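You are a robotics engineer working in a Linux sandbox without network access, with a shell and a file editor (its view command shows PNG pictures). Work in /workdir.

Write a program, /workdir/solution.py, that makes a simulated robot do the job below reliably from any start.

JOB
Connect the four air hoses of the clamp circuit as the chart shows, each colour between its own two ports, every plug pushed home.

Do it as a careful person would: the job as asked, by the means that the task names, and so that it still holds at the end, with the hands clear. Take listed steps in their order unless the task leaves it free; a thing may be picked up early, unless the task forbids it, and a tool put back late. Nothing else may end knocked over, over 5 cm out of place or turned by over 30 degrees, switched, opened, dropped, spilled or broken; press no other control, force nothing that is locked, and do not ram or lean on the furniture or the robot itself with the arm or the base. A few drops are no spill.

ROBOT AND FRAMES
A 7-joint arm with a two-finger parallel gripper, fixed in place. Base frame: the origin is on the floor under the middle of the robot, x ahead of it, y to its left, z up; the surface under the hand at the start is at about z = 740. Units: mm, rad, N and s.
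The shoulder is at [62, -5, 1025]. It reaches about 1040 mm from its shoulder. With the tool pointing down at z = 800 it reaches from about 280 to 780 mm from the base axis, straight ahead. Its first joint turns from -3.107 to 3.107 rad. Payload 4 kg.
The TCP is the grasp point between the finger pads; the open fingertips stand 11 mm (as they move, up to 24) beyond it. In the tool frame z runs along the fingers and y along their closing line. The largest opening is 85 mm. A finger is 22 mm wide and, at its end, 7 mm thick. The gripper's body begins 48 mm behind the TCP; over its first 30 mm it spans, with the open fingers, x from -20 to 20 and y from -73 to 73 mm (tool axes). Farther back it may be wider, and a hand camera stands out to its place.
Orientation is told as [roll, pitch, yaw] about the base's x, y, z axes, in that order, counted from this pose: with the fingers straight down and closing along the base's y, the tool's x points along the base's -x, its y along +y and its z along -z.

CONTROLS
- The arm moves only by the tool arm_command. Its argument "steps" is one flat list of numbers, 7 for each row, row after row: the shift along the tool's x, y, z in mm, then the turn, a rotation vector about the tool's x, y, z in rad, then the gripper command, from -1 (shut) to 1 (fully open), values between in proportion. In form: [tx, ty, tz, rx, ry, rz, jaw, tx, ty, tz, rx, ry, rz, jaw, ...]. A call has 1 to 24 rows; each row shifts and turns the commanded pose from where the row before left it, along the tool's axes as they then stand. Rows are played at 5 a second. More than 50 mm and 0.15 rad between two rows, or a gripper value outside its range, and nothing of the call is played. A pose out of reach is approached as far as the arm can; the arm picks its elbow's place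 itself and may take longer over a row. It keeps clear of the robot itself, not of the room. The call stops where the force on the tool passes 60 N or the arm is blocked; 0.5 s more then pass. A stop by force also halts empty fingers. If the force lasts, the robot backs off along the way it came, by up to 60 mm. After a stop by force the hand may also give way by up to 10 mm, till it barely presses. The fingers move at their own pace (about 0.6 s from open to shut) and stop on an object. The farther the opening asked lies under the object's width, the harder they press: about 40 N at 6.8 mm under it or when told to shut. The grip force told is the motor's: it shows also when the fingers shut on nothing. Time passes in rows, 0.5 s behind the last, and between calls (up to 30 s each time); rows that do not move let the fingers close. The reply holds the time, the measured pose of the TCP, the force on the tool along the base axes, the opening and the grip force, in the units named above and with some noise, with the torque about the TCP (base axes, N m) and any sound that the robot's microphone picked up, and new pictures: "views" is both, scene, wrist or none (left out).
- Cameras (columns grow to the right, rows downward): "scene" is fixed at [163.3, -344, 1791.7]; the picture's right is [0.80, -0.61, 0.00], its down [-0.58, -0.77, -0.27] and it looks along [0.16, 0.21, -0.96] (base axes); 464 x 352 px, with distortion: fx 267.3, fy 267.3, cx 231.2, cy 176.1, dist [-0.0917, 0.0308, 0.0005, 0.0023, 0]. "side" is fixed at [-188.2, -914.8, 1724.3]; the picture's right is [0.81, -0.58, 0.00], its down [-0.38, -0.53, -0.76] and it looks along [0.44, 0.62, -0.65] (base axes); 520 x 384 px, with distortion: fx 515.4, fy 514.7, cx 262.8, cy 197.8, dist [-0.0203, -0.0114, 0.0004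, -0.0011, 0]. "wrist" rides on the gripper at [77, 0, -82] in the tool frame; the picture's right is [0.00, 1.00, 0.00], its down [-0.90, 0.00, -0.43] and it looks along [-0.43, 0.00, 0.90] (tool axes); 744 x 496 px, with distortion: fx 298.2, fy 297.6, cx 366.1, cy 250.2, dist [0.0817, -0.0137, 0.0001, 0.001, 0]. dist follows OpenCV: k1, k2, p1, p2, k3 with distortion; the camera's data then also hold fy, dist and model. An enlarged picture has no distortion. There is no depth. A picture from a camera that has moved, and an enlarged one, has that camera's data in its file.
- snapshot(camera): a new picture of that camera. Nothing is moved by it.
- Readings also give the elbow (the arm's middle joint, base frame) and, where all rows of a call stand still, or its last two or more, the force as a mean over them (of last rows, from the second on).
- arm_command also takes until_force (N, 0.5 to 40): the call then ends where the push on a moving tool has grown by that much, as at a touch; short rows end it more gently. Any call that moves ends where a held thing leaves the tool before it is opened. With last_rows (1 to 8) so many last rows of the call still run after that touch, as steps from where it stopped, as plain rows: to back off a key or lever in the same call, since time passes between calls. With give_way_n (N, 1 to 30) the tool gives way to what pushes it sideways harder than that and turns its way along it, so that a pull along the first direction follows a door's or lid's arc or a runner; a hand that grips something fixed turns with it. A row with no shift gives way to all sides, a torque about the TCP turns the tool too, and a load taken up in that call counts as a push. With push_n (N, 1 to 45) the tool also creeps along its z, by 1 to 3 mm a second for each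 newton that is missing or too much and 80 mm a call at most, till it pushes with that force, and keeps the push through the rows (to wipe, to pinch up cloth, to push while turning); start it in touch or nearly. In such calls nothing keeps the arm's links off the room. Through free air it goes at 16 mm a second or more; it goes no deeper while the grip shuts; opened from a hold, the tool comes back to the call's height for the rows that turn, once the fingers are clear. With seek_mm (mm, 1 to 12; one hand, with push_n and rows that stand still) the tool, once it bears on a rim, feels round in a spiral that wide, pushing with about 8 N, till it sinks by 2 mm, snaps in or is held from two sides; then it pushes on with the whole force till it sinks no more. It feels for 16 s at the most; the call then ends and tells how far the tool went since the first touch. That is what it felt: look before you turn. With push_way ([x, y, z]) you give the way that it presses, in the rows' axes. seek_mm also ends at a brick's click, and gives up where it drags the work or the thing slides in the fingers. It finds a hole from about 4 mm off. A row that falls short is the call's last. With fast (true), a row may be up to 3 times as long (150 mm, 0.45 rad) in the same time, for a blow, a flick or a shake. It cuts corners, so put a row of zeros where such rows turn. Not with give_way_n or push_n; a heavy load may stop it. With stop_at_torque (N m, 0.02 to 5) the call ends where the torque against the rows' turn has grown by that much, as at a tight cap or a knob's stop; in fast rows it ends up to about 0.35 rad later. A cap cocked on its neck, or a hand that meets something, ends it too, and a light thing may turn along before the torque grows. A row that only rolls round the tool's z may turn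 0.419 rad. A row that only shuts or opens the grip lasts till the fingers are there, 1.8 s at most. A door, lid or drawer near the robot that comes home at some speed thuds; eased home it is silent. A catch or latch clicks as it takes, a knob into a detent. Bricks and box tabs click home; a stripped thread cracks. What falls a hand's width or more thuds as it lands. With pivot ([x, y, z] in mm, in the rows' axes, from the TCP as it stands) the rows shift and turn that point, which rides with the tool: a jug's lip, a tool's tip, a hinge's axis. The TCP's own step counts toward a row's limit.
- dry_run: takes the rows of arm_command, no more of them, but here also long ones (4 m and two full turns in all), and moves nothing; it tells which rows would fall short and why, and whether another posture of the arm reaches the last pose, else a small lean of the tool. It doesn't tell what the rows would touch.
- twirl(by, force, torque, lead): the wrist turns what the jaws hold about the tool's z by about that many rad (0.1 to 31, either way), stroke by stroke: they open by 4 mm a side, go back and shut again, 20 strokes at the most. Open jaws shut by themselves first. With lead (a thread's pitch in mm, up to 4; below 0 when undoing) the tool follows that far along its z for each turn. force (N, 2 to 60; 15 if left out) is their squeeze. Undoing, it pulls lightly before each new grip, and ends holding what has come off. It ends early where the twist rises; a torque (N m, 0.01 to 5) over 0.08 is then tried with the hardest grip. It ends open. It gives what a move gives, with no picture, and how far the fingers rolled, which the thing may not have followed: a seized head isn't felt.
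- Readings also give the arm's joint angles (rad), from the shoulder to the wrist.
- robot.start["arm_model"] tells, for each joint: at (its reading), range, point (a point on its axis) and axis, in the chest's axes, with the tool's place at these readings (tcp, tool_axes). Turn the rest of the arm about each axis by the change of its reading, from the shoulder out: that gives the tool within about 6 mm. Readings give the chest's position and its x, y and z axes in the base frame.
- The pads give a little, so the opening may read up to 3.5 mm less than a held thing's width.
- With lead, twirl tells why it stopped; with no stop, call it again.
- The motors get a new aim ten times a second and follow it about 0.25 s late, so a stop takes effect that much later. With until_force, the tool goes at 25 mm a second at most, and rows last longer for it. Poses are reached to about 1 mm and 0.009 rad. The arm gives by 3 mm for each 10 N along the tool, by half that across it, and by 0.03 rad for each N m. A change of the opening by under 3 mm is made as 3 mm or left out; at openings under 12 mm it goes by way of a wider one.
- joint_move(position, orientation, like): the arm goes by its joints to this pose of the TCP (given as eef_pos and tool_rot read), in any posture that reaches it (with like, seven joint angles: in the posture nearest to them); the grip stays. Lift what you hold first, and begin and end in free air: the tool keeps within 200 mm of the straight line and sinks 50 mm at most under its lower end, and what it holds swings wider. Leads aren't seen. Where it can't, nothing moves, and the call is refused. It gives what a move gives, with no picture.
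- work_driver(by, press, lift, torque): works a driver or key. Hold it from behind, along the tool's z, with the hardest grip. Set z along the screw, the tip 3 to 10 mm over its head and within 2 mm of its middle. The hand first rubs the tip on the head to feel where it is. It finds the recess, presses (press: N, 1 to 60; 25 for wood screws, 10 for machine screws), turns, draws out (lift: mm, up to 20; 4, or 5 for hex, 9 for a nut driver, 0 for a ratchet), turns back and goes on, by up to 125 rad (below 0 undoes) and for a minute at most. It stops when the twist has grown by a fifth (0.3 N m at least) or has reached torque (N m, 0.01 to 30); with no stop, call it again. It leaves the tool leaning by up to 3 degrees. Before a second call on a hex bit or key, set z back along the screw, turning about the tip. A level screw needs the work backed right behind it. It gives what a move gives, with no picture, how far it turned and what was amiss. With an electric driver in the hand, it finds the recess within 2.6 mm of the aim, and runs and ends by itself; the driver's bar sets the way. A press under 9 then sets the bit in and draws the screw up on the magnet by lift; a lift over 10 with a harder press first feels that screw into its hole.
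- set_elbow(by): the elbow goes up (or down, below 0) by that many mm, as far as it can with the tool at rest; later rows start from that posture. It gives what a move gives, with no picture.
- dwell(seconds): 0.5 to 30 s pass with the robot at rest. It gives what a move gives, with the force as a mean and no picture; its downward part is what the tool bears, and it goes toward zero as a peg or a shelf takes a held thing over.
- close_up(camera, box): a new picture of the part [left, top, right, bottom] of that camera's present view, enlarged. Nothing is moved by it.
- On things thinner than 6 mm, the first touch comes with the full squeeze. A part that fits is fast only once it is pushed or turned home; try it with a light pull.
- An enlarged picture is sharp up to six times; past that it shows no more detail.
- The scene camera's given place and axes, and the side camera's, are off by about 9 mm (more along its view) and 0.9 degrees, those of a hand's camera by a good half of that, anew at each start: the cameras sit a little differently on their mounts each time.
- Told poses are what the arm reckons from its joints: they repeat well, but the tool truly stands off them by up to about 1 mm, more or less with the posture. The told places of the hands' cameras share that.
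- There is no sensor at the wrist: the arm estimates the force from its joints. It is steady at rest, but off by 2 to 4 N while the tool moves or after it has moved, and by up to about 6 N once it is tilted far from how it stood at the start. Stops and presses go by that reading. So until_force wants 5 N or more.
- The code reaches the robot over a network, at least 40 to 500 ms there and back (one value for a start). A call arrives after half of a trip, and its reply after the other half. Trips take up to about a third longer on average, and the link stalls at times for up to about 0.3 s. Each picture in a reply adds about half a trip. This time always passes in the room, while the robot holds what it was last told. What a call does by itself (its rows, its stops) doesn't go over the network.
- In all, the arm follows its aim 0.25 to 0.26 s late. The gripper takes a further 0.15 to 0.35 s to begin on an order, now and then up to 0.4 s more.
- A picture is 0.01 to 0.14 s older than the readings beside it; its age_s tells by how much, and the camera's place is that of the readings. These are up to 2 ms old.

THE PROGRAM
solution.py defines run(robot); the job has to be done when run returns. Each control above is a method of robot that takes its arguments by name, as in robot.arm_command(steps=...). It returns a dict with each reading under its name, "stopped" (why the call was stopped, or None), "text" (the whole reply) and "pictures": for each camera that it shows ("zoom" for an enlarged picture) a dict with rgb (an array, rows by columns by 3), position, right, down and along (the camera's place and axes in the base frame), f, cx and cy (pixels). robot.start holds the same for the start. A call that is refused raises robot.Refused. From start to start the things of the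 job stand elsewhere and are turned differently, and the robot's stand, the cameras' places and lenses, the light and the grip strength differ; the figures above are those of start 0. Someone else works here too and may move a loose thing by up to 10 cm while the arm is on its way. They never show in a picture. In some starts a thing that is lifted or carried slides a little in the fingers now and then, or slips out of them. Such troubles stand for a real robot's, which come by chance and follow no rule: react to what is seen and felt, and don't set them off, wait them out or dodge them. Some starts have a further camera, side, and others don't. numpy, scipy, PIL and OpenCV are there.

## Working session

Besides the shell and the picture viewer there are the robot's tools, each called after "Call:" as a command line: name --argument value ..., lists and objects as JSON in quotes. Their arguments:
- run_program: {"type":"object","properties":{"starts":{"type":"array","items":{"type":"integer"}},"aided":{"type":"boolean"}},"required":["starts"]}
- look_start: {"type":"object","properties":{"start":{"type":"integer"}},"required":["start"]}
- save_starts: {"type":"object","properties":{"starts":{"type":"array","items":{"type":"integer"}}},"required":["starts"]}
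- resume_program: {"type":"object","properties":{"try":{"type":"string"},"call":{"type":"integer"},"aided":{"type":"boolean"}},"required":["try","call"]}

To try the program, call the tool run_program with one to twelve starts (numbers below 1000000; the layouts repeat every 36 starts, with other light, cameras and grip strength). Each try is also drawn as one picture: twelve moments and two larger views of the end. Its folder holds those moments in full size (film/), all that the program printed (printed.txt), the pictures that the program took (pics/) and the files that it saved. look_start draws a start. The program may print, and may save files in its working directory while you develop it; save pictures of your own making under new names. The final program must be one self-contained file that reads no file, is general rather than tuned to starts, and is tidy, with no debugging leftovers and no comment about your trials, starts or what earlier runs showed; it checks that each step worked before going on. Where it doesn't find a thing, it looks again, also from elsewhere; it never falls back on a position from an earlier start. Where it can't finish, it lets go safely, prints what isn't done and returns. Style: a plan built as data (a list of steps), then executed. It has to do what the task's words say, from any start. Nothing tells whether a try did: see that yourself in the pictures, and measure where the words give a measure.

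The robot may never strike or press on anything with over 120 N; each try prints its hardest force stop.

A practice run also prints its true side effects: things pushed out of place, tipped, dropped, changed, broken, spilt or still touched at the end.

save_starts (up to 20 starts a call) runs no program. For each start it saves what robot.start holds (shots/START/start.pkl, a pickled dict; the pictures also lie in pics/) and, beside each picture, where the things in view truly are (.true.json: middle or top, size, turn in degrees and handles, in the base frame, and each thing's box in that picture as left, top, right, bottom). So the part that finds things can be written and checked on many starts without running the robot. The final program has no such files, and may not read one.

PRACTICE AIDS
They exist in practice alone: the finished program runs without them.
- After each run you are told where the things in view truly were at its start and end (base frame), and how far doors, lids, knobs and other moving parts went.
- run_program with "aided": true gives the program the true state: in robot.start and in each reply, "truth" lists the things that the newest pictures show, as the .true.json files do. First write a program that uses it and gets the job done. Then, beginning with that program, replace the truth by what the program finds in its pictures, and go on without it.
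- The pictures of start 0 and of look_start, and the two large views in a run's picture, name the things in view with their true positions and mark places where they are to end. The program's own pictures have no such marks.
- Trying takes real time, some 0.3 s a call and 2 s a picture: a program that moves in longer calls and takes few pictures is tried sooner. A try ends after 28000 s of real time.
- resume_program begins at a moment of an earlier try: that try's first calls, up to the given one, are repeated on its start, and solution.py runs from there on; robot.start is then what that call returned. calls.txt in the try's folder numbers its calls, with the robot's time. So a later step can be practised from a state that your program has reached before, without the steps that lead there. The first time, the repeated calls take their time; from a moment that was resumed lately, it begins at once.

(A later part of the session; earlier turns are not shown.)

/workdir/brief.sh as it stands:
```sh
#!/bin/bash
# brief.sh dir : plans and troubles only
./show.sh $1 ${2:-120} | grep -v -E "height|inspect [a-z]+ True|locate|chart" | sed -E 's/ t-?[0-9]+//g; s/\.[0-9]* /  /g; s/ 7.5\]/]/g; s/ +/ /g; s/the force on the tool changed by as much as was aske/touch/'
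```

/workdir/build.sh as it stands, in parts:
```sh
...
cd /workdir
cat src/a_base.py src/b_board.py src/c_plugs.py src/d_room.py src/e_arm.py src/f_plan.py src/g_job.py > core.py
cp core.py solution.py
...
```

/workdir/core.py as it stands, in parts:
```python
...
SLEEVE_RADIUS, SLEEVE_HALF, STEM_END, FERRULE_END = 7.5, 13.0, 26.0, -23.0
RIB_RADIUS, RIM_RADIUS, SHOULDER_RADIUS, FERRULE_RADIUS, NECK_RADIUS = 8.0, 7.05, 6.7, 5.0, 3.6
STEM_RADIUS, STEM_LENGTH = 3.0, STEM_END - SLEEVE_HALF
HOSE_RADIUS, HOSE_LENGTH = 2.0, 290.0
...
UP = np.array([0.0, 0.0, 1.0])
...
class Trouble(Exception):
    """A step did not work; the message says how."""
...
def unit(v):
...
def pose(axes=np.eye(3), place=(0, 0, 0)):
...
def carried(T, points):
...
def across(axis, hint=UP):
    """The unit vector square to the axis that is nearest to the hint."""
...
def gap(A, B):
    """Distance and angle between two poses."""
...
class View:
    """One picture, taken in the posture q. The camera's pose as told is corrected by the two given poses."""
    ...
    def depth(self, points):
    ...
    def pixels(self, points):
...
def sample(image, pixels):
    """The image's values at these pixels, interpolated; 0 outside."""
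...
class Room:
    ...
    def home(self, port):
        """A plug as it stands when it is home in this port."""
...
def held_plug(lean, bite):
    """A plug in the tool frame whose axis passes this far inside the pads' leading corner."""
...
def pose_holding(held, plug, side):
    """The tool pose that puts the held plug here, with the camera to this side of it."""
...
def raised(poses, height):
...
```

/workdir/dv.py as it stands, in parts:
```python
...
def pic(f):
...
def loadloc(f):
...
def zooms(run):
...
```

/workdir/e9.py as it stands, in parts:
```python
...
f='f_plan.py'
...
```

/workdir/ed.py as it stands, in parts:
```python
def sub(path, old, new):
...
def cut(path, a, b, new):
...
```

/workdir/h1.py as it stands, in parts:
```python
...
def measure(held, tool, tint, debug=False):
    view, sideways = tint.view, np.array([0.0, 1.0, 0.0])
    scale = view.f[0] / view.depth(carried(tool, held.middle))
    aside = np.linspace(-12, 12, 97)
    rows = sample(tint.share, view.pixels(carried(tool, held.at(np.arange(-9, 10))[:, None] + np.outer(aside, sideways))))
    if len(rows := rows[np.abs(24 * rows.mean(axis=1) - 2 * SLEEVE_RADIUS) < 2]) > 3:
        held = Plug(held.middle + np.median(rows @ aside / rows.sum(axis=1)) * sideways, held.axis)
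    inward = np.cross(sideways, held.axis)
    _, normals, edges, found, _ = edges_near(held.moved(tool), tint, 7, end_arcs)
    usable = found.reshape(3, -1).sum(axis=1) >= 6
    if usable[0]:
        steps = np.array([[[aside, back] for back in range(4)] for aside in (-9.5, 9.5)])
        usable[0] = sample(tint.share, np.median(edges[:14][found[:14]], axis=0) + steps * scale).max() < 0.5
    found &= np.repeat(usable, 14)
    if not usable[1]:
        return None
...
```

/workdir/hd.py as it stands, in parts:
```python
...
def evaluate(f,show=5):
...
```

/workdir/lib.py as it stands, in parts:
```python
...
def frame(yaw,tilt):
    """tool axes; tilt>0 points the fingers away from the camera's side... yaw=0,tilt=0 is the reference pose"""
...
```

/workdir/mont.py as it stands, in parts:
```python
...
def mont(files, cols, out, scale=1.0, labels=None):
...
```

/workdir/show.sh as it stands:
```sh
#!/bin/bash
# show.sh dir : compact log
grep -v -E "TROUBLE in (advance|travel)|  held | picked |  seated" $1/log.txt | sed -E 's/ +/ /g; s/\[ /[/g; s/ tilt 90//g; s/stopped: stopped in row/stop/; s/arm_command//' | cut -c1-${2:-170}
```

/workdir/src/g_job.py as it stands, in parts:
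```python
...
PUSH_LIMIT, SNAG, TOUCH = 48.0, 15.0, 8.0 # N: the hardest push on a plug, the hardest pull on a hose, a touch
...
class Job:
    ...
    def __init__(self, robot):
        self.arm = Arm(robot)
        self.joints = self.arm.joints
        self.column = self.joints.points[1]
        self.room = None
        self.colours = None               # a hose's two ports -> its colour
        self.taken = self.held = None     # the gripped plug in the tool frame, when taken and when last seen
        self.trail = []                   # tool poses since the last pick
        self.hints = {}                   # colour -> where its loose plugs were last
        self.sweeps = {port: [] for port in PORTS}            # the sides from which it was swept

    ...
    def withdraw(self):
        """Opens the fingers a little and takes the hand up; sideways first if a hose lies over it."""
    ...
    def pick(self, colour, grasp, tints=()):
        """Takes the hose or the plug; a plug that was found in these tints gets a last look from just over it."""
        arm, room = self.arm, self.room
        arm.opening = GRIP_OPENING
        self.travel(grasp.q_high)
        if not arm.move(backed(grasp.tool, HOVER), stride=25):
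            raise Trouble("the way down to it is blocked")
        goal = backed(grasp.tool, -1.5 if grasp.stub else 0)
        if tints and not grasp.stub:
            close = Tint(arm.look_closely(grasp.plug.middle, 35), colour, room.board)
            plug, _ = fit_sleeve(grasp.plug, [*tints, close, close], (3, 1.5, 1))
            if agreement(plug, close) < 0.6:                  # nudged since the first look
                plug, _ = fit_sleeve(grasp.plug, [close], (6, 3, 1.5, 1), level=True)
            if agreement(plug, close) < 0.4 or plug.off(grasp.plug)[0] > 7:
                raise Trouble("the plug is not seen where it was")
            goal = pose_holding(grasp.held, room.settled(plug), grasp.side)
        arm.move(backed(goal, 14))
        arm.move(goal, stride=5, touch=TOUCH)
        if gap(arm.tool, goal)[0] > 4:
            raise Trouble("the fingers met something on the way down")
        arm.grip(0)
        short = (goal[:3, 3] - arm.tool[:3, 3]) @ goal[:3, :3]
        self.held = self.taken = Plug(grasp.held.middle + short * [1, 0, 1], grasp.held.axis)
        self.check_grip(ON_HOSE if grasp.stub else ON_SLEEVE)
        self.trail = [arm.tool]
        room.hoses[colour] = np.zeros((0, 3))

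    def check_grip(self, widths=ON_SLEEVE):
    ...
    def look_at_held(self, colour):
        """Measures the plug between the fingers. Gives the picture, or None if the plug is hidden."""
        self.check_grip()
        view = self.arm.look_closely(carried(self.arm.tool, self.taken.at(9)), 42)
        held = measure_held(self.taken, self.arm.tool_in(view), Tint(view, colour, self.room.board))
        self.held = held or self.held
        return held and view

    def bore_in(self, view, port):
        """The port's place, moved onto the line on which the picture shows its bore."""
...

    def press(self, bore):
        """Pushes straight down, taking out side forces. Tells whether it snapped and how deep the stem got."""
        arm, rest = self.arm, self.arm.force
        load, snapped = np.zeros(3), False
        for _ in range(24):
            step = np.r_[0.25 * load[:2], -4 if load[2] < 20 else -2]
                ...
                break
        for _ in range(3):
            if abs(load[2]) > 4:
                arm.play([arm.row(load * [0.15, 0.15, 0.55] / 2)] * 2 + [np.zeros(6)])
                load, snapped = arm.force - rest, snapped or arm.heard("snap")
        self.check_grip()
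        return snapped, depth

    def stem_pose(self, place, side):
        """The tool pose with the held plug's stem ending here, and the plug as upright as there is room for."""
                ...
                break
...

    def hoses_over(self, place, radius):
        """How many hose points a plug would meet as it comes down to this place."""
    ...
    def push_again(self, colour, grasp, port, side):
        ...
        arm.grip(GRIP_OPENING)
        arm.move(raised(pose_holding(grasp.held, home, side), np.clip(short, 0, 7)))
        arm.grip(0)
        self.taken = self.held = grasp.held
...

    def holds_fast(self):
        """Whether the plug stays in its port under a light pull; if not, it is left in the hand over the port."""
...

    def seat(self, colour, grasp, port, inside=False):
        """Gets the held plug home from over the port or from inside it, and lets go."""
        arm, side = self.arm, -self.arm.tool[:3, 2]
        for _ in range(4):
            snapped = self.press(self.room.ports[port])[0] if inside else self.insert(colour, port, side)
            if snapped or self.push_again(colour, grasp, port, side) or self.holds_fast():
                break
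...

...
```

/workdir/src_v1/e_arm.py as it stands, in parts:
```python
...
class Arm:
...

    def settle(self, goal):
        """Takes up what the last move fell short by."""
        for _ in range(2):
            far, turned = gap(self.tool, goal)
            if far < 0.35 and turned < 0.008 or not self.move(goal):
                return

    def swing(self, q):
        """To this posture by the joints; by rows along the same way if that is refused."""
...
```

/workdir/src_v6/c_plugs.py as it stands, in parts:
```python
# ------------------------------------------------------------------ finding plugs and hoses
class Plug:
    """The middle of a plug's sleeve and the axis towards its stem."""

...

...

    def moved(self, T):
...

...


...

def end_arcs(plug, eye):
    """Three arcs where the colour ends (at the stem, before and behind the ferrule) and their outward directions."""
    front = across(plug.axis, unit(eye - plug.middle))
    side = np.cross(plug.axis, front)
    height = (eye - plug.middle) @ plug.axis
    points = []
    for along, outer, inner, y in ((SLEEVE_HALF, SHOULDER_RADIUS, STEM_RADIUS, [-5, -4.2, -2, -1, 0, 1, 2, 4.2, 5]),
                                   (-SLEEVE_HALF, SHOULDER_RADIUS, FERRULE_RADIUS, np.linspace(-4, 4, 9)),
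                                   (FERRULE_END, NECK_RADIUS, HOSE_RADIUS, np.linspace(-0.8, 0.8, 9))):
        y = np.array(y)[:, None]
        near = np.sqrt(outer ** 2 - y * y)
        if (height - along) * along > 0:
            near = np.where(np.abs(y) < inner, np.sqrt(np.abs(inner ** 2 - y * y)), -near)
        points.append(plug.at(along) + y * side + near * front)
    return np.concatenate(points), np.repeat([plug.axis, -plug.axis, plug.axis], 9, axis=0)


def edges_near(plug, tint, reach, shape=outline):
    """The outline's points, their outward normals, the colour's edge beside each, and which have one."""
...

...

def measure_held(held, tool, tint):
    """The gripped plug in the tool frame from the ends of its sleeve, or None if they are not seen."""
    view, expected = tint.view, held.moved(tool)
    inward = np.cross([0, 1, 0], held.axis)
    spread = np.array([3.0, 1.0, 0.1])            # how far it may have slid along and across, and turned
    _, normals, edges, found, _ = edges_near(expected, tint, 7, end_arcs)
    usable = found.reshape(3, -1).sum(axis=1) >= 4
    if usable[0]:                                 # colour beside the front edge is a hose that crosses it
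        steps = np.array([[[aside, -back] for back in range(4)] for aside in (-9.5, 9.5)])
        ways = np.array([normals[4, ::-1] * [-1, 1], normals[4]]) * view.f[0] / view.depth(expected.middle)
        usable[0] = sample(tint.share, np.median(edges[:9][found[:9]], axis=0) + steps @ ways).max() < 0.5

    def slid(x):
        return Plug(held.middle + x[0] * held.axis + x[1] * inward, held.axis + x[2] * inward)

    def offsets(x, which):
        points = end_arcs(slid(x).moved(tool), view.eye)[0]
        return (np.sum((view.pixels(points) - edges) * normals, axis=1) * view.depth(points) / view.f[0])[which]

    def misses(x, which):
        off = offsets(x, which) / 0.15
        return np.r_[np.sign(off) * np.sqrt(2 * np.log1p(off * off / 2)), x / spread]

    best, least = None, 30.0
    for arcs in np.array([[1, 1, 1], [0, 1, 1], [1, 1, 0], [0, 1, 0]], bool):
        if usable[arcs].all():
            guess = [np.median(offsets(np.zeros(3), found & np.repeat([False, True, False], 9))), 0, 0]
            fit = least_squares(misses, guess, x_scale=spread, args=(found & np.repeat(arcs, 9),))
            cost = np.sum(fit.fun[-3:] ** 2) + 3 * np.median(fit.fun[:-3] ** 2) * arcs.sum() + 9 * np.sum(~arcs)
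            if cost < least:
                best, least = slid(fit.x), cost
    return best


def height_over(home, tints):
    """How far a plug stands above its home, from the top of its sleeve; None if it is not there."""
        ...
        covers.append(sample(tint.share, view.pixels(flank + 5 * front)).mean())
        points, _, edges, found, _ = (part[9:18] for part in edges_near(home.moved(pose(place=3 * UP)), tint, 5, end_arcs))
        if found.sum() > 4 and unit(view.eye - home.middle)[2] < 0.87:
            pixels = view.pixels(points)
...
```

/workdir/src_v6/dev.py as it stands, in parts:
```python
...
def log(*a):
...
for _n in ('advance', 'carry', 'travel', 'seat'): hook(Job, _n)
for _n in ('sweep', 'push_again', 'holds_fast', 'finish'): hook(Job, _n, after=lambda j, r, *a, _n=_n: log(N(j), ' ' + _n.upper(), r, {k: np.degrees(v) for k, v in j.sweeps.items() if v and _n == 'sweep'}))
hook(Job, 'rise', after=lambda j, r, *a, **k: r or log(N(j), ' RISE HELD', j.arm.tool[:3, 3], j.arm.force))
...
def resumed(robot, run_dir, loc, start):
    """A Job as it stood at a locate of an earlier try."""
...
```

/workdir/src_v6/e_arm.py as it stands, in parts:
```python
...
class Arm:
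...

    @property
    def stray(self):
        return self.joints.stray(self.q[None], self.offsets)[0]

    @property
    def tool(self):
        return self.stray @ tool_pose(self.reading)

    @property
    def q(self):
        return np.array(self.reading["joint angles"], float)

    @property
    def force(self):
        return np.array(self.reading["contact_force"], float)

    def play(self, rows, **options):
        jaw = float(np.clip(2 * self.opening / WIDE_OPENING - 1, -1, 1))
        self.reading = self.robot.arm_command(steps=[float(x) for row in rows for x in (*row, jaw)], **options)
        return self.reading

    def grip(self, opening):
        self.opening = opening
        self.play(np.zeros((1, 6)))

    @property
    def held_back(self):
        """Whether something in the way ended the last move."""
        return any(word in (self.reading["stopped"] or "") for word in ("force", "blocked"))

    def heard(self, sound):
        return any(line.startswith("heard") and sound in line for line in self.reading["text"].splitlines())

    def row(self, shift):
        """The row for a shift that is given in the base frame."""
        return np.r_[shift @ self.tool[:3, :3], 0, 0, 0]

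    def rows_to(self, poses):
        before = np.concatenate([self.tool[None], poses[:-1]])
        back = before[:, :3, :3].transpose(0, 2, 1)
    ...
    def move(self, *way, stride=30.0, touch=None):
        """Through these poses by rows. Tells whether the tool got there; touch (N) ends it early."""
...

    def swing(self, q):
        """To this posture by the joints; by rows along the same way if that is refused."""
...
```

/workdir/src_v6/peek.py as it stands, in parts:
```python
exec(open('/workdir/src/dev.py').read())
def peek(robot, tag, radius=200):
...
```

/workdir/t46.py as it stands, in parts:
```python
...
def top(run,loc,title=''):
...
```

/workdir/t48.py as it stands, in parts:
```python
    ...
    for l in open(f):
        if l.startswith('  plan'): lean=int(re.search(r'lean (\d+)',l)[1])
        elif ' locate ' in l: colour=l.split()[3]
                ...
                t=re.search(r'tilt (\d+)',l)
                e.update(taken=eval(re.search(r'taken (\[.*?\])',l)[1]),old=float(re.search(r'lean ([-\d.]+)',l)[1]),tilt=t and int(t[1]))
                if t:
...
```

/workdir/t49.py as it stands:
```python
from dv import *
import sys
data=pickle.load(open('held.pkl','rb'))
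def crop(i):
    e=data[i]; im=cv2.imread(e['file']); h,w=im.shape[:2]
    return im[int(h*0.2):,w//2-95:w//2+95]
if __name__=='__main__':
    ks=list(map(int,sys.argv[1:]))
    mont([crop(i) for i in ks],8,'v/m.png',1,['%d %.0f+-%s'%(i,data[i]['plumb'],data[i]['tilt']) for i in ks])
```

```bash
cd /workdir && python3 - <<'E'
s=open('h1.py').read()
a=s.index("    aside = np.linspace(-12, 12, 97)"); b=s.index("    inward = ")
s=s[:a]+s[b:]
open('h1.py','w').write(s)
E
for o in "" "turn=0.15" "w=0.3" "bias=0.4" "sig=0.2" "limit=80"; do echo "== $o"; OMP_NUM_THREADS=1 python3 h1.py $o | cut -c1-130 | grep -v formerly; done;  OMP_NUM_THREADS=1 python3 h1.py >/dev/null; python3 t49.py 174 175 341 343 347 351 352 354
```

```text
== 
64 start7 green 35 old 29 plumb 29 tilt 11 new 35 side 0 [ 0.5 -1.6 -1.9]
174 start16 red 35 old 40 plumb 39 tilt 0 new 21 side 0 [-1.6 -0.5 -2.5]
n 354 none 5 mean -0.12 abs q50/90/97 [0.69 2.22 3.2 ] centre [-0.06 -0.13 -0.16] [0.9  0.64 0.79]
[ 6.28 16.54 39.9  50.16] [-0.15 -0.1   0.01 -0.02 -0.    0.  ]
== turn=0.15
64 start7 green 35 old 29 plumb 29 tilt 11 new 71 side 0 [ 2.8 -1.6 -0.4]
174 start16 red 35 old 40 plumb 39 tilt 0 new 21 side 0 [-1.6 -0.5 -2.5]
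264 start42 green 35 old 35 plumb 35 tilt 1 new 41 side 0 [ 0.8  1.7 -0.9]
308 start44 green 45 old 37 plumb 40 tilt 2 new 55 side 0 [ 0.8 -0.4  1.8]
309 start44 green 45 old 36 plumb 40 tilt 2 new 56 side 0 [ 0.9 -0.4  1.7]
337 start45 red 35 old 30 plumb 29 tilt 21 new 15 side 0 [ 4.9  0.8 -9.2]
n 355 none 4 mean 0.14 abs q50/90/97 [0.68 2.3  3.42] centre [-0.05 -0.13 -0.17] [0.95 0.64 0.93]
[ 6.06 16.37 40.39 50.23] [-0.15 -0.1   0.01 -0.02 -0.01  0.  ]
== w=0.3
61 start7 green 35 old 27 plumb 28 tilt 14 new 36 side 0 [ 1.1 -2.1 -1.6]
62 start7 green 35 old 27 plumb 27 tilt 15 new 36 side 0 [ 1.2 -2.3 -1.9]
63 start7 green 35 old 28 plumb 27 tilt 15 new 37 side 0 [ 1.5 -2.  -1.4]
64 start7 green 35 old 29 plumb 29 tilt 11 new 29 side 0 [ 0.3 -1.6 -1.9]
174 start16 red 35 old 40 plumb 39 tilt 0 new 23 side 0 [-1.3 -0.5 -2.3]
336 start45 red 35 old 29 plumb 35 tilt 28 new 14 side 0 [ 5.4  0.6 -9.5]
337 start45 red 35 old 30 plumb 29 tilt 21 new 15 side 0 [ 5.   0.8 -9.2]
n 358 none 1 mean -0.32 abs q50/90/97 [0.67 2.22 3.4 ] centre [-0.07 -0.11 -0.17] [1.01 0.64 1.07]
[ 4.3  10.95 30.94 44.66] [-0.21 -0.09  0.01 -0.02 -0.01  0.  ]
== bias=0.4
169 start16 green 45 old 48 plumb 48 tilt 1 new 54 side 0 [ 0.7 -0.   0.2]
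174 start16 red 35 old 40 plumb 39 tilt 0 new 22 side 0 [-1.5 -0.5 -2.5]
264 start42 green 35 old 35 plumb 35 tilt 1 new 42 side 0 [ 1.   1.7 -1. ]
n 354 none 5 mean 0.05 abs q50/90/97 [0.76 2.51 3.4 ] centre [-0.05 -0.13 -0.21] [0.92 0.64 0.79]
[ 6.04 16.15 39.53 48.73] [-0.16 -0.06  0.01 -0.03 -0.01  0.  ]
== sig=0.2
60 start7 green 35 old 28 plumb 35 tilt 6 new 35 side 0 [ 0.8 -2.  -1.6]
61 start7 green 35 old 27 plumb 28 tilt 14 new 37 side 0 [ 1.1 -2.1 -1.6]
62 start7 green 35 old 27 plumb 27 tilt 15 new 36 side 0 [ 1.2 -2.3 -2. ]
63 start7 green 35 old 28 plumb 27 tilt 15 new 37 side 0 [ 1.5 -2.  -1.4]
64 start7 green 35 old 29 plumb 29 tilt 11 new 71 side 0 [ 2.8 -1.6 -0.5]
174 start16 red 35 old 40 plumb 39 tilt 0 new 22 side 0 [-1.5 -0.5 -2.5]
337 start45 red 35 old 30 plumb 29 tilt 21 new 15 side 0 [ 4.9  0.8 -9.2]
n 355 none 4 mean -0.15 abs q50/90/97 [0.71 2.26 3.34] centre [-0.08 -0.13 -0.17] [0.95 0.64 0.92]
[ 4.67 13.4  37.71 52.7 ] [-0.18 -0.09  0.01 -0.02 -0.01  0.  ]
== limit=80
64 start7 green 35 old 29 plumb 29 tilt 11 new 35 side 0 [ 0.5 -1.6 -1.9]
174 start16 red 35 old 40 plumb 39 tilt 0 new 21 side 0 [-1.6 -0.5 -2.5]
337 start45 red 35 old 30 plumb 29 tilt 21 new 15 side 0 [ 5.   0.8 -9.2]
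n 357 none 2 mean -0.13 abs q50/90/97 [0.69 2.24 3.27] centre [-0.06 -0.11 -0.18] [0.97 0.64 0.95]
[ 6.38 17.26 47.35 65.79] [-0.2  -0.1   0.01 -0.02 -0.01  0.  ]
```

View /workdir/v/m.png

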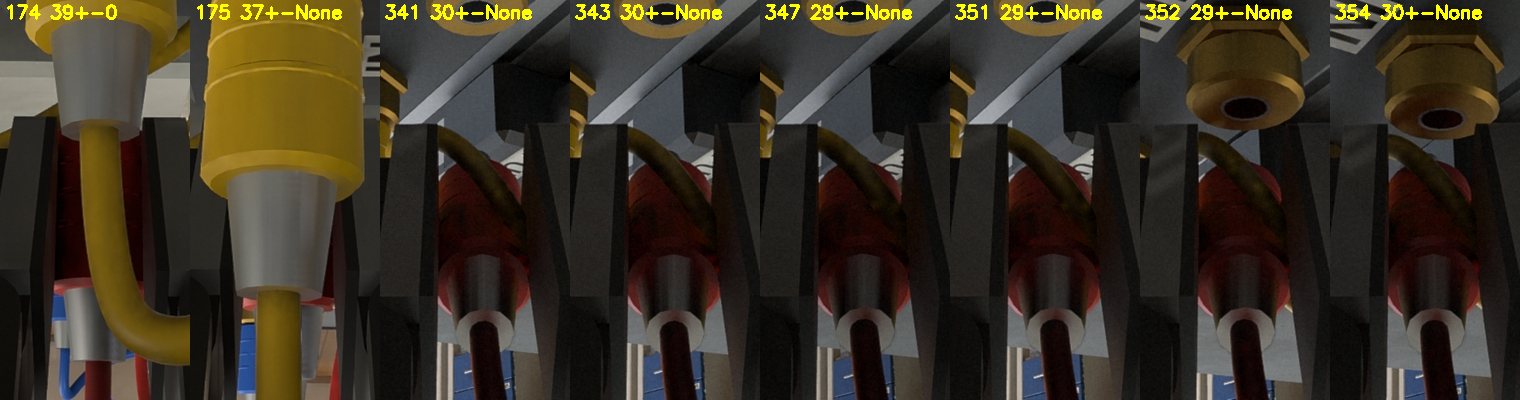

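```bash
cd /workdir && ./brief.sh runs/032_start45 150 | sed -n '/plan IN/,$p' | grep -v HIDDEN | head -24; cat > t50.py <<'E'
from dv import *
import sys
def at(run,n,port,half=45,out=330):
    d=loadloc(sorted(glob.glob(f'runs/{run}/loc*.pkl'))[0]); v=View(pic(zooms(run)[n]),d['fix']); p=d['room'].home(port).middle
    c=v.pixels(p); s=out/(2*half*v.f[0]/v.depth(p))
    return cv2.warpAffine(v.rgb[:,:,::-1].astype(np.uint8),np.array([[s,0,out/2-s*c[0]],[0,s,out/2-s*c[1]]]),(out,out),flags=cv2.INTER_CUBIC)
E
python3 -c "
from t50 import *
z=zooms('032_start44'); ks=[k for k in z if 797<k<=808]
ims=[at('032_start44',k,'PULL') for k in ks]
z=zooms('032_start45'); k2=[k for k in z if 400<k<500]; print(k2)
mont(ims,3,'v/m.png')
"
```

```text
 plan IN az -165 from [-100 -52 ] h178 lean 55 cost 0 spot None
#380 985s SWEEP None {'IN': array([-150.])}
#399 1006s press False depth 11 peak 48
#413 1021s press False depth 15 peak 41
#413 1021s PUSH_AGAIN False {}
#417 1025s HOLDS_FAST True {}
#478 1146s press False depth 15 peak 48
 #493 {} stop 3: the held thing left the tool; the commanded pose is [] [413.2, -210.5, 818.9] F [0.1, -1.9, 0.3] w 0.0
 #493 TROUBLE in press it is not between the fingers as it should be
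 #493 TROUBLE in push_again it is not between the fingers as it should be
 #493 TROUBLE in seat it is not between the fingers as it should be
 #493 TROUBLE in finish it is not between the fingers as it should be
 #493 TROUBLE in inspect it is not between the fingers as it should be
 plan IN az 120 from [8 -106 77.7] h-154 lean 35 cost 0 spot None
 #511 {} stop 1: the force on the tool passed its limit at 60 N (the [] [443.4, -194.9, 833.4] F [-1.6, -1.6, 1.4] w 14.8
#532 1237s press False depth 18 peak 26
#542 1246s press False depth 16 peak 1
#547 1259s SWEEP None {'IN': array([-150., 60.])}
#555 1267s press False depth 16 peak 2
#565 1277s press False depth 16 peak 1
#576 1288s press False depth 17 peak 2
 #580 {'until_force': 8.0} stop 4: touch [] [416.6, -226.7, 858.4] F [0.3, 2.7, 1.0] w 14.8
#581 1298s SWEEP None {'IN': array([-150., 60., -120.])}
#590 1307s press False depth 16 peak 1
[401, 425, 427, 429, 432, 434, 436, 439, 441, 443, 445, 448, 451, 454, 456, 458, 479, 499]
```

View /workdir/v/m.png

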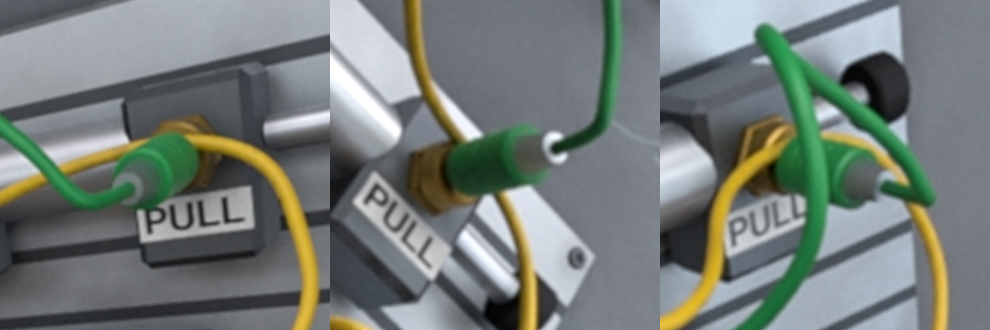

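```bash
cd /workdir && cat > e11.py <<'E'
from ed import *
cut('c_plugs.py','def end_arcs(plug, eye):','def edges_near','''def end_arcs(plug, eye):
    """Points on the three arcs where the colour ends, and their outward directions."""
    front = across(plug.axis, unit(eye - plug.middle))
    side = np.cross(plug.axis, front)
    height = (eye - plug.middle) @ plug.axis
    points = []
    for along, outer, inner, aside in ARCS:
        y = np.outer(aside, [1, -1]).reshape(-1, 1)
        near = np.sqrt(outer ** 2 - y * y)
        if (height - along) * along > 0:          # the end face shows; the rear one is too pale to count
            near = np.where(np.abs(y) < inner, np.sqrt(np.abs(inner ** 2 - y * y)), -near * np.sign(along))
        points.append(plug.at(along) + y * side + near * front)
    return np.concatenate(points), np.array([plug.axis, -plug.axis, plug.axis])[ARC_OF]


''')
sub('c_plugs.py','''class Plug:
    """The middle''','''# Where a plug's colour ends (at the stem, before and behind the ferrule): the place along its axis,
# the outer and inner radius there, and how far to either side the edge is looked for.
ARCS = [(SLEEVE_HALF, SHOULDER_RADIUS, STEM_RADIUS, (0.5, 1.2, 2, 4.2, 5, 5.6, 6.1)),
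        (-SLEEVE_HALF, SHOULDER_RADIUS, FERRULE_RADIUS, (0.5, 1.5, 2.5, 3.3, 4, 5.7, 6.2)),
        (FERRULE_END, NECK_RADIUS, HOSE_RADIUS, np.linspace(0.1, 1, 7))]
ARC_OF = np.repeat([0, 1, 2], 14)


class Plug:
    """The middle''')
cut('c_plugs.py','def measure_held(','def height_over','''def measure_held(held, tool, tint):
    """The gripped plug in the tool frame from the ends of its sleeve, or None if they are not seen."""
    view, inward = tint.view, np.cross([0, 1, 0], held.axis)
    scale = view.f[0] / view.depth(carried(tool, held.middle))
    _, normals, edges, found, _ = edges_near(held.moved(tool), tint, 7, end_arcs)
    usable = np.bincount(ARC_OF, found) >= (6, 9, 6)
    if not usable[1]:
        return None
    if usable[0]:                                 # colour beside the front edge is a hose that crosses it
        beside = scale * np.array(list(itertools.product((-9.5, 9.5), range(4))))
        usable[0] = sample(tint.share, np.median(edges[found & (ARC_OF == 0)], axis=0) + beside).max() < 0.5
    found &= usable[ARC_OF]
    # Unknown: how far the plug has slid along and across and has turned, and how far each arc's edge is misplaced.
    spread = np.array([3.0, 1.0, 0.1, 0.25, 0.25, 0.25])
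    weights = np.r_[np.array([1, 1, 0.3])[ARC_OF][found], 4, 4, 2, 4, 4, 4]

    def slid(x):
        return Plug(held.middle + x[0] * held.axis + x[1] * inward, np.cos(x[2]) * held.axis + np.sin(x[2]) * inward)

    def offsets(x):
        points = end_arcs(slid(x).moved(tool), view.eye)[0]
        return np.sum((view.pixels(points) - edges) * normals, axis=1) / scale + x[3:][ARC_OF]

    def misses(x):
        off = np.r_[offsets(x)[found] / 0.15, x / spread]
        return np.sign(off) * np.sqrt(weights * np.log1p(off * off / 2))

    slide = np.median(offsets(np.zeros(6))[found & (ARC_OF == 1)])
    fits = [least_squares(misses, [slide, 0, turned, 0, 0, 0], x_scale=spread, ftol=1e-3)
            for turned in (-0.4, 0, 0.3, 0.7, 1.1)]
    best = min(fits, key=lambda fit: fit.cost)
    return slid(best.x) if best.cost < 30 else None


''')
sub('c_plugs.py','''        points, _, edges, found, _ = (part[9:18] for part in edges_near(home.moved(pose(place=3 * UP)), tint, 5, end_arcs))
        if found.sum() > 4 and''','''        points, _, edges, found, _ = edges_near(home.moved(pose(place=3 * UP)), tint, 5, end_arcs)
        found &= (ARC_OF == 1) & (np.linalg.norm((points - home.middle)[:, :2], axis=1) < FERRULE_RADIUS + 0.1)
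        if found.sum() > 5 and''')
sub('e_arm.py','''    def row(self, shift):
        """The row for a shift that is given in the base frame."""
        return np.r_[shift @ self.tool[:3, :3], 0, 0, 0]
''','''    def nudge(self, shift):
        """Moves the arm's aim by this shift, whether the tool can follow or not."""
        self.play([np.r_[shift @ self.tool[:3, :3] / 2, 0, 0, 0]] * 2 + [np.zeros(6)])
''')
sub('e_arm.py','''    def swing(self, q):''','''    def settle(self, goal):
        """To a pose close by, taking out what the arm falls short."""
        for _ in range(3):
            far, turned = gap(self.tool, goal)
            if far + 30 * turned > 0.9:
                self.move(goal)

    def swing(self, q):''')
sub('g_job.py','''        self.held = held or self.held
''','''        self.held = held or self.held
        if self.held.off(self.taken)[1] > 0.5:
            raise Trouble("the plug has turned in the fingers")
''')
cut('g_job.py','    def press(self, bore):','    def stem_pose','''    @property
    def load(self):
        return self.arm.force - self.rest

    def relax(self):
        """Takes the load off the plug. Tells whether it snapped meanwhile."""
        snapped = False
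        for _ in range(3):
            if np.linalg.norm(self.load * [0.5, 0.5, 1]) > 4:
                self.arm.nudge(self.load * [0.2, 0.2, 0.5])
                snapped |= self.arm.heard("snap")
        self.check_grip()
        return snapped

    def press(self, bore):
        """Pushes straight down, taking out side forces. Tells whether it snapped and how deep the stem got."""
        arm, push = self.arm, 0
        for _ in range(24):
            arm.nudge(np.r_[0.25 * self.load[:2], -4 if push < 20 else -2])
            push, snapped = self.load[2], arm.heard("snap")
            depth = bore[2] - carried(arm.tool, self.held.at(STEM_END))[2]
            missed = (push > 12 and depth < 1) or (push > 28 and depth < 4)
            if snapped or missed or push > PUSH_LIMIT or depth > STEM_LENGTH + 2.5 or arm.reading["stopped"]:
                break
        snapped |= self.relax()
        if not snapped and depth > STEM_LENGTH and push < 4:
            raise Trouble("the stem is not where it should be")
        return snapped, depth

    def pull_out(self):
        """Draws the held plug out of its port, taking out side forces. Tells whether it came."""
        arm, out = self.arm, self.arm.tool[2, 3] + STEM_LENGTH + 5
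        for _ in range(24):
            if arm.tool[2, 3] < out and self.load[2] > -PUSH_LIMIT:
                arm.nudge(np.r_[0.25 * self.load[:2], 4 if self.load[2] > -25 else 2])
        self.relax()
        return arm.tool[2, 3] > out - 8

''')
sub('g_job.py','''            for _ in range(3):
                if np.linalg.norm(carried(arm.tool, self.held.at(STEM_END)) - aim) > 0.8:
                    arm.move(self.stem_pose(aim, side))
''','''            arm.settle(self.stem_pose(aim, side))
            self.rest = arm.force
''')
sub('g_job.py','''        arm.move(raised(pose_holding(grasp.held, home, side), np.clip(short, 0, 7)))
''','''        arm.settle(raised(pose_holding(grasp.held, home, side), np.clip(short, 0, 7)))
        self.rest = arm.force
''')
cut('g_job.py','    def holds_fast(self):','    def seat(self','')
sub('g_job.py','or self.holds_fast():','or not self.pull_out():')
sub('g_job.py','''        arm.grip(0)
        short = (goal''','''        self.rest = arm.force
        arm.grip(0)
        short = (goal''')
sub('g_job.py','''        self.trail = []                   # tool''','''        self.rest = self.arm.force        # what the force reads with nothing touched
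        self.trail = []                   # tool''')
sub('dev.py',"'holds_fast'","'pull_out'")
E
python3 e11.py && ./build.sh dev && OMP_NUM_THREADS=1 python3 -c "
from hd import *
evaluate(measure_held)" | cut -c1-500; grep -n "\.row(" src/*.py; python3 tx.py 032_start45 499 516 | cut -c1-160
```

```text
64 start7 green 35 old 29 plumb 29 tilt 11 new 35 side 0 [ 0.5 -1.6 -1.9]
n 349 none 10 mean -0.17 abs q50/90/97 [0.68 2.22 3.15] centre [-0.06 -0.1  -0.14] [0.9  0.64 0.78]
formerly hidden: ['-', '-', '-', '-', '-', (182, 39), '-', '-', '-', (281, 87), (282, 86), '-', (284, 102), '-', (286, 101), '-', (288, 99), '-', (290, 95), '-', (292, 101), '-', (294, 102), '-', (296, 101), '-', (298, 101), '-', (300, 102), '-', '-', '-', '-', '-', '-', '-', '-', '-', '-', '-', (347, 35), '-', '-', '-', (351, 36), (352, 66), (353, 33), (354, 70), '-', '-']
src/x1.py:16:        arm.play([arm.row(np.r_[0.25*load[:2],-step]/2)]*2+[np.zeros(6)]); show(k)
src/x1.py:20:        load=arm.force-f0; arm.play([arm.row(load*[.25,.25,.55]/2)]*2+[np.zeros(6)]); show('relieve')
499 close_up
500 arm_c [346.8, -162.4, 1000.6] [0.002, 0.413, 2.649] F [-1.0, -0.5, -0.8] M [-0.05, -0.01, 0.09] w 24.7 0.1
501 close_up
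502 arm_c [461.5, -156.1, 1018.6] [0.277, -0.054, 2.632] F [0.9, 0.5, 0.9] M [-0.06, 0.41, -0.03] w 24.7 0.0
503 close_up
504 arm_c [454.1, -185.9, 990.5] [0.11, -0.424, -1.911] F [-0.8, 0.0, 0.0] M [-0.06, 0.27, 0.1] w 24.7 0.1
505 arm_c [446.9, -186.7, 972.1] [-0.419, -0.342, -0.388] F [-0.6, -0.4, 1.0] M [0.11, 0.24, 0.06] w 24.7 0.1
506 joint [446.9, -186.7, 971.6] [-0.421, -0.337, -0.387] F [-1.0, 1.0, 2.1] M [0.03, 0.24, 0.05] w 24.7 0.1
507 arm_c [447.2, -185.4, 861.4] [-0.417, -0.34, -0.389] F [0.0, 0.0, -1.4] M [-0.2, 0.4, 0.08] w 24.7 0.1
508 close_up
509 arm_c [445.4, -192.4, 846.5] [-0.379, -0.288, -0.44] F [-0.7, 0.8, 1.4] M [-0.06, 0.24, 0.24] w 24.7 0.5
510 arm_c [442.5, -196.9, 832.2] [-0.384, -0.279, -0.431] F [0.4, 0.9, 0.1] M [-0.11, 0.34, 0.23] w 24.7 0.1
511 arm_c [443.4, -194.9, 833.4] [-0.384, -0.279, -0.431] F [-1.6, -1.6, 1.4] M [0.35, 0.18, 0.3] w 14.8 36.0 stopped in row 1: the force on the tool passed its
512 arm_c [440.6, -193.6, 877.4] [-0.412, -0.342, -0.384] F [-0.6, 5.0, 0.1] M [-0.01, 0.25, 0.2] w 14.8 36.8
513 arm_c [439.0, -199.2, 886.9] [-0.309, -0.421, -0.434] F [-1.4, 2.3, 0.8] M [0.04, 0.18, 0.17] w 14.8 37.0
514 arm_c [434.0, -199.6, 943.0] [-0.094, -0.571, -0.763] F [-1.2, -1.0, -1.9] M [-0.03, 0.16, 0.13] w 14.8 36.8
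515 arm_c [432.1, -199.1, 934.6] [-0.003, -0.609, -1.049] F [-2.0, 0.7, -1.0] M [-0.24, 0.01, 0.33] w 14.8 37.1
516 arm_c [430.9, -198.0, 868.7] [0.005, -0.61, -1.052] F [-1.6, 2.8, 1.4] M [-0.27, 0.19, 0.36] w 14.8 37.3
```

Call:
save_starts --starts '[44,45,48]'

```text
shots/44: start.pkl, pics/000_scene.true.json, pics/000_wrist.true.json, pics/000_side.true.json
shots/45: start.pkl, pics/000_scene.true.json, pics/000_wrist.true.json, pics/000_side.true.json
shots/48: start.pkl, pics/000_scene.true.json, pics/000_wrist.true.json, pics/000_side.true.json
```

```bash
cd /workdir && python3 - <<'E'
from ed import *
sub('g_job.py','''        for _ in range(3):
            if np.linalg.norm(self.load * [0.5, 0.5, 1]) > 4:
                self.arm.nudge(self.load * [0.2, 0.2, 0.5])''','''        for _ in range(4):
            if np.linalg.norm(self.load * [0.5, 0.5, 1]) > 4:
                self.arm.nudge(self.load * [0.2, 0.2, 0.45])''')
E
cat > src/s1.py <<'E'
exec(open('/workdir/src/dev.py').read())
import re, types, glob
def find_case(start):
    "the run and call at which this try was resumed"
    key = 'eef_pos: ' + str(list(start['eef_pos']))
    for f in sorted(glob.glob('/workdir/runs/*/texts.txt'), reverse=True):
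        if glob.glob(f[:-9] + 'loc*.pkl'):
            for l in open(f):
                m = re.search(r'eef_pos: (\[[^\]]*\])', l); t = re.search(r'time_s: ([\d.]+)', l)
                if m and t and abs(float(t[1]) - start['time_s']) < 1.5 and np.linalg.norm(np.subtract(eval(m[1]), start['eef_pos'])) < 1:
                    return f.split('/')[-2], int(l.split()[0][1:])
def run(robot):
    d, call = find_case(robot.start)
    loc = max(n for n in (int(f.split('loc')[-1][:-4]) for f in glob.glob(f'/workdir/runs/{d}/loc*.pkl')) if n <= call)
    for l in open(f'/workdir/runs/{d}/log.txt'):
        if ' locate ' in l: colour = l.split()[3]
        if l.startswith('  plan'): port, lean = l.split()[1], int(re.search(r'lean (\d+)', l)[1])
        if l.startswith('#') and int(l.split()[0][1:]) > call and ' held d' in l: break
    job = resumed(robot, 'runs/' + d, loc, int(d.split('start')[1])); job.room.hoses[colour] = np.zeros((0, 3))
    job.taken = job.held = Plug(eval(re.search(r'taken (\[.*?\])', l)[1]), held_plug(lean, 7).axis)
    log(d, call, colour, port, 'over', job.hoses_over(job.room.ports[port], 12))
    try: job.seat(colour, types.SimpleNamespace(held=job.taken), port)
    except Trouble as e: print(e)
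    job.withdraw()
    print(''.join(re.sub(r'held d.*lean|err \[.*?\]', '', l)[:130] + '\n' for l in open('log.txt').read().splitlines()))
E
./build.sh s1; for r in 032_start44 032_start45 032_start48 028_start16; do echo $r; grep -E "plan (IN|PULL|AIR)|held d|HIDDEN" runs/$r/log.txt | grep -A1 plan | grep -v "^--" | cut -c1-22 | tr '\n' ' '; echo; done; head -c 300 runs/032_start44/texts.txt
```

```text
032_start44
  plan AIR az -75 from #186 602s  held d [-1.   plan AIR az -105 fro #511 1381s  held d [-1   plan PULL az -180 fr #653 1836s  held d [-0   plan IN az 165 from  #831 2349s  held d [-0 
032_start45
  plan AIR az -105 fro #167 440s  held d [-0.   plan PULL az 180 fro #253 673s  held d [-0.   plan IN az -165 from #377 974s  held d [ 0.   plan IN az 120 from  #517 1220s  held d [3.   plan IN az -165 from #721 1583s  held d [-0 
032_start48
  plan AIR az 150 from #162 383s  held d [-1.   plan PULL az 60 from #305 755s  held d [-1.   plan PULL az 60 from #434 1052s  held d [-1   plan IN az 105 from  #517 1279s  held d [-0 
028_start16
  plan AIR az -105 fro #152 392s  held d [-0.   plan PULL az -180 fr #240 612s  held d [-0.   plan IN az -90 from    plan IN az -90 from  #340 851s  held d [-0.   plan IN az -90 from  #494 1122s  held d [-0 
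#1 joint_move {'position': [316.34440124425623, -245.3493243301624, 1045.7831322051852], 'like': [-0.7718337620080913, -0.012204806398055545, 0.0, 1.8942152117881896, -0.0054194223394188334, 1.062275350386269, 0.025997963138440827], 'orientation': [6.661338147750939e-16, 0.19739555984988133, 2.39402
```

Call:
resume_program --try "032_start44" --call 652 --aided true

```text
start 44: the program ran to its end; ended at 2121 s after 173 calls; force stops 0; side effects: none; picture: runs/034_start44/film.png
truly, at the start (base frame, mm): blue air hose middle [243.0, -774.0, 743.0]; blue hose plug middle [238.0, -667.0, 747.0], turned 75.0 degrees; blue hose plug middle [316.0, -696.0, 747.0], turned 66.0 degrees; red air hose middle [617.0, -177.0, 743.0]; red hose plug middle [511.0, -185.0, 747.0], turned 35.0 degrees; red hose plug middle [550.0, -259.0, 747.0], turned 29.0 degrees; yellow air hose middle [50.0, -692.0, 743.0]; yellow hose plug middle [86.0, -591.0, 747.0], turned 49.0 degrees; yellow hose plug middle [148.0, -648.0, 747.0], turned 36.0 degrees; green air hose middle [735.0, -188.0, 743.0]; green hose plug middle [629.0, -200.0, 747.0], turned -141.0 degrees; green hose plug middle [670.0, -273.0, 747.0], turned 45.0 degrees
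truly, at the end (base frame, mm): blue air hose middle [446.0, -347.0, 822.0]; blue hose plug middle [474.0, -304.0, 811.0], turned -102.0 degrees; blue hose plug middle [381.0, -381.0, 810.0], turned 147.0 degrees; red air hose middle [617.0, -176.0, 743.0]; red hose plug middle [511.0, -185.0, 747.0], turned 24.0 degrees; red hose plug middle [550.0, -259.0, 747.0], turned 46.0 degrees; yellow air hose middle [289.0, -537.0, 822.0]; yellow hose plug middle [264.0, -497.0, 810.0], turned -149.0 degrees; yellow hose plug middle [369.0, -511.0, 810.0], turned 149.0 degrees; green air hose middle [335.0, -637.0, 787.0]; green hose plug middle [302.0, -578.0, 811.0], turned 134.0 degrees; green hose plug middle [263.0, -748.0, 747.0], turned -38.0 degrees
032_start44 652 green PULL over 15
#1 1836s   40.1  tilt 4
#4 1849s  SWEEP None {'PULL': array([-90.])}
#6 1850s   44.5  tilt 2
#30 1888s  press False depth 11.4 peak 46
#31 1888s   38.0  tilt 1
#31 1888s  seated
#32 1888s   39.1  tilt 1
#58 1930s  press False depth 11.9 peak 47
#58 1930s  PUSH_AGAIN False {}
#64 1939s  PULL_OUT True {}
#67 1952s  SWEEP None {'PULL': array([-90.,  90.])}
#68 1952s   46.9  tilt 0
#70 1954s   45.3  tilt 2
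#95 1992s  press False depth 10.6 peak 51
#96 1992s   44.0  tilt 1
#96 1992s  seated
#97 1992s   42.6  tilt 1
#122 2032s  press False depth 12.4 peak 51
#122 2032s  PUSH_AGAIN False {}
#128 2041s  PULL_OUT True {}
#131 2054s  SWEEP None {'PULL': array([-90.,  90., -90.])}
#132 2054s   45.2  tilt 1
#134 2056s   45.6  tilt 1
#157 2092s  press False depth 11.4 peak 49
#158 2092s   46.4  tilt 2
#158 2092s  seated
#159 2092s   46.3  tilt 2
#168 2107s  press True depth 10.7 peak 17
#168 2107s  PUSH_AGAIN True {}
```

Call:
resume_program --try "032_start45" --call 376 --aided true

```text
start 45: the program ran to its end; ended at 1099 s after 93 calls; force stops 0; side effects: none; picture: runs/035_start45/film.png
truly, at the start (base frame, mm): blue air hose middle [590.0, -470.0, 743.0]; blue hose plug middle [590.0, -363.0, 747.0], turned 72.0 degrees; blue hose plug middle [667.0, -396.0, 747.0], turned 64.0 degrees; red air hose middle [302.0, 204.0, 743.0]; red hose plug middle [304.0, 97.0, 747.0], turned 123.0 degrees; red hose plug middle [381.0, 132.0, 747.0], turned 116.0 degrees; yellow air hose middle [328.0, -494.0, 743.0]; yellow hose plug middle [346.0, -388.0, 747.0], turned 58.0 degrees; yellow hose plug middle [416.0, -433.0, 747.0], turned 46.0 degrees; green air hose middle [594.0, 210.0, 743.0]; green hose plug middle [512.0, 143.0, 747.0], turned 53.0 degrees; green hose plug middle [586.0, 104.0, 747.0], turned 82.0 degrees
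truly, at the end (base frame, mm): blue air hose middle [409.0, -14.0, 846.0]; blue hose plug middle [450.0, 20.0, 810.0], turned 87.0 degrees; blue hose plug middle [438.0, -100.0, 810.0], turned 106.0 degrees; red air hose middle [511.0, -167.0, 854.0]; red hose plug middle [502.0, -74.0, 810.0], turned 90.0 degrees; red hose plug middle [438.0, -210.0, 811.0], turned -120.0 degrees; yellow air hose middle [465.0, -236.0, 835.0]; yellow hose plug middle [438.0, -265.0, 810.0], turned -104.0 degrees; yellow hose plug middle [522.0, -200.0, 810.0], turned -166.0 degrees; green air hose middle [514.0, -198.0, 825.0]; green hose plug middle [522.0, -295.0, 810.0], turned -179.0 degrees; green hose plug middle [502.0, -126.0, 810.0], turned 91.0 degrees
032_start45 376 red IN over 19
#1 974s   46.7  tilt 8
#4 984s  SWEEP None {'IN': array([-150.])}
#6 986s   47.9  tilt 1
#23 1006s  press False depth 11.2 peak 47
#24 1006s   45.8  tilt 1
#24 1006s  seated
#25 1006s   45.6  tilt 1
   #48 arm_command {} stopped: stopped in row 3: the arm was blocked (hand on something outside); the [] [417.3, -215.1, 819.9] F 
#48 1034s  press False depth 12.2 peak 48
#48 1034s  PUSH_AGAIN False {}
   #57 arm_command {} stopped: stopped in row 3: the arm was blocked; the commanded pose is now the m [] [418.2, -215.0, 823.9] F 
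#61 1050s  PULL_OUT True {}
#64 1062s  SWEEP None {'IN': array([-150.,   30.])}
#65 1062s   55.9  tilt 0
#67 1063s   56.0  tilt 1
#76 1073s  press False depth 1.4 peak 28
#79 1075s   55.9  tilt 1
#88 1086s  press True depth 13.0 peak 23
#88 1086s  seated
```

```bash
cd /workdir && python3 -c "
from t46 import *
ims=[];L=[]
for run,ks in (('034_start44',[1,6,31,68,70,96,132,134,158]),('035_start45',[1,6,24,65,67,79])):
    z=zooms(run); ims+=[cv2.resize(cv2.imread(z[k])[:,72:672],(360,300),interpolation=cv2.INTER_AREA) for k in ks]; L+=[run[-2:]+' %d'%k for k in ks]
mont(ims,5,'v/m.png',1,L)
print(sorted(glob.glob('runs/032_start45/loc*'))[-5:])
mont([top('032_start44',636),top('032_start45',[n for n in (int(f[-7:-4]) for f in sorted(glob.glob('runs/032_start45/loc*'))) if n<376][-1])],2,'v/m2.png')
"
```

```text
['runs/032_start45/loc364.pkl', 'runs/032_start45/loc503.pkl', 'runs/032_start45/loc655.pkl', 'runs/032_start45/loc682.pkl', 'runs/032_start45/loc708.pkl']
```

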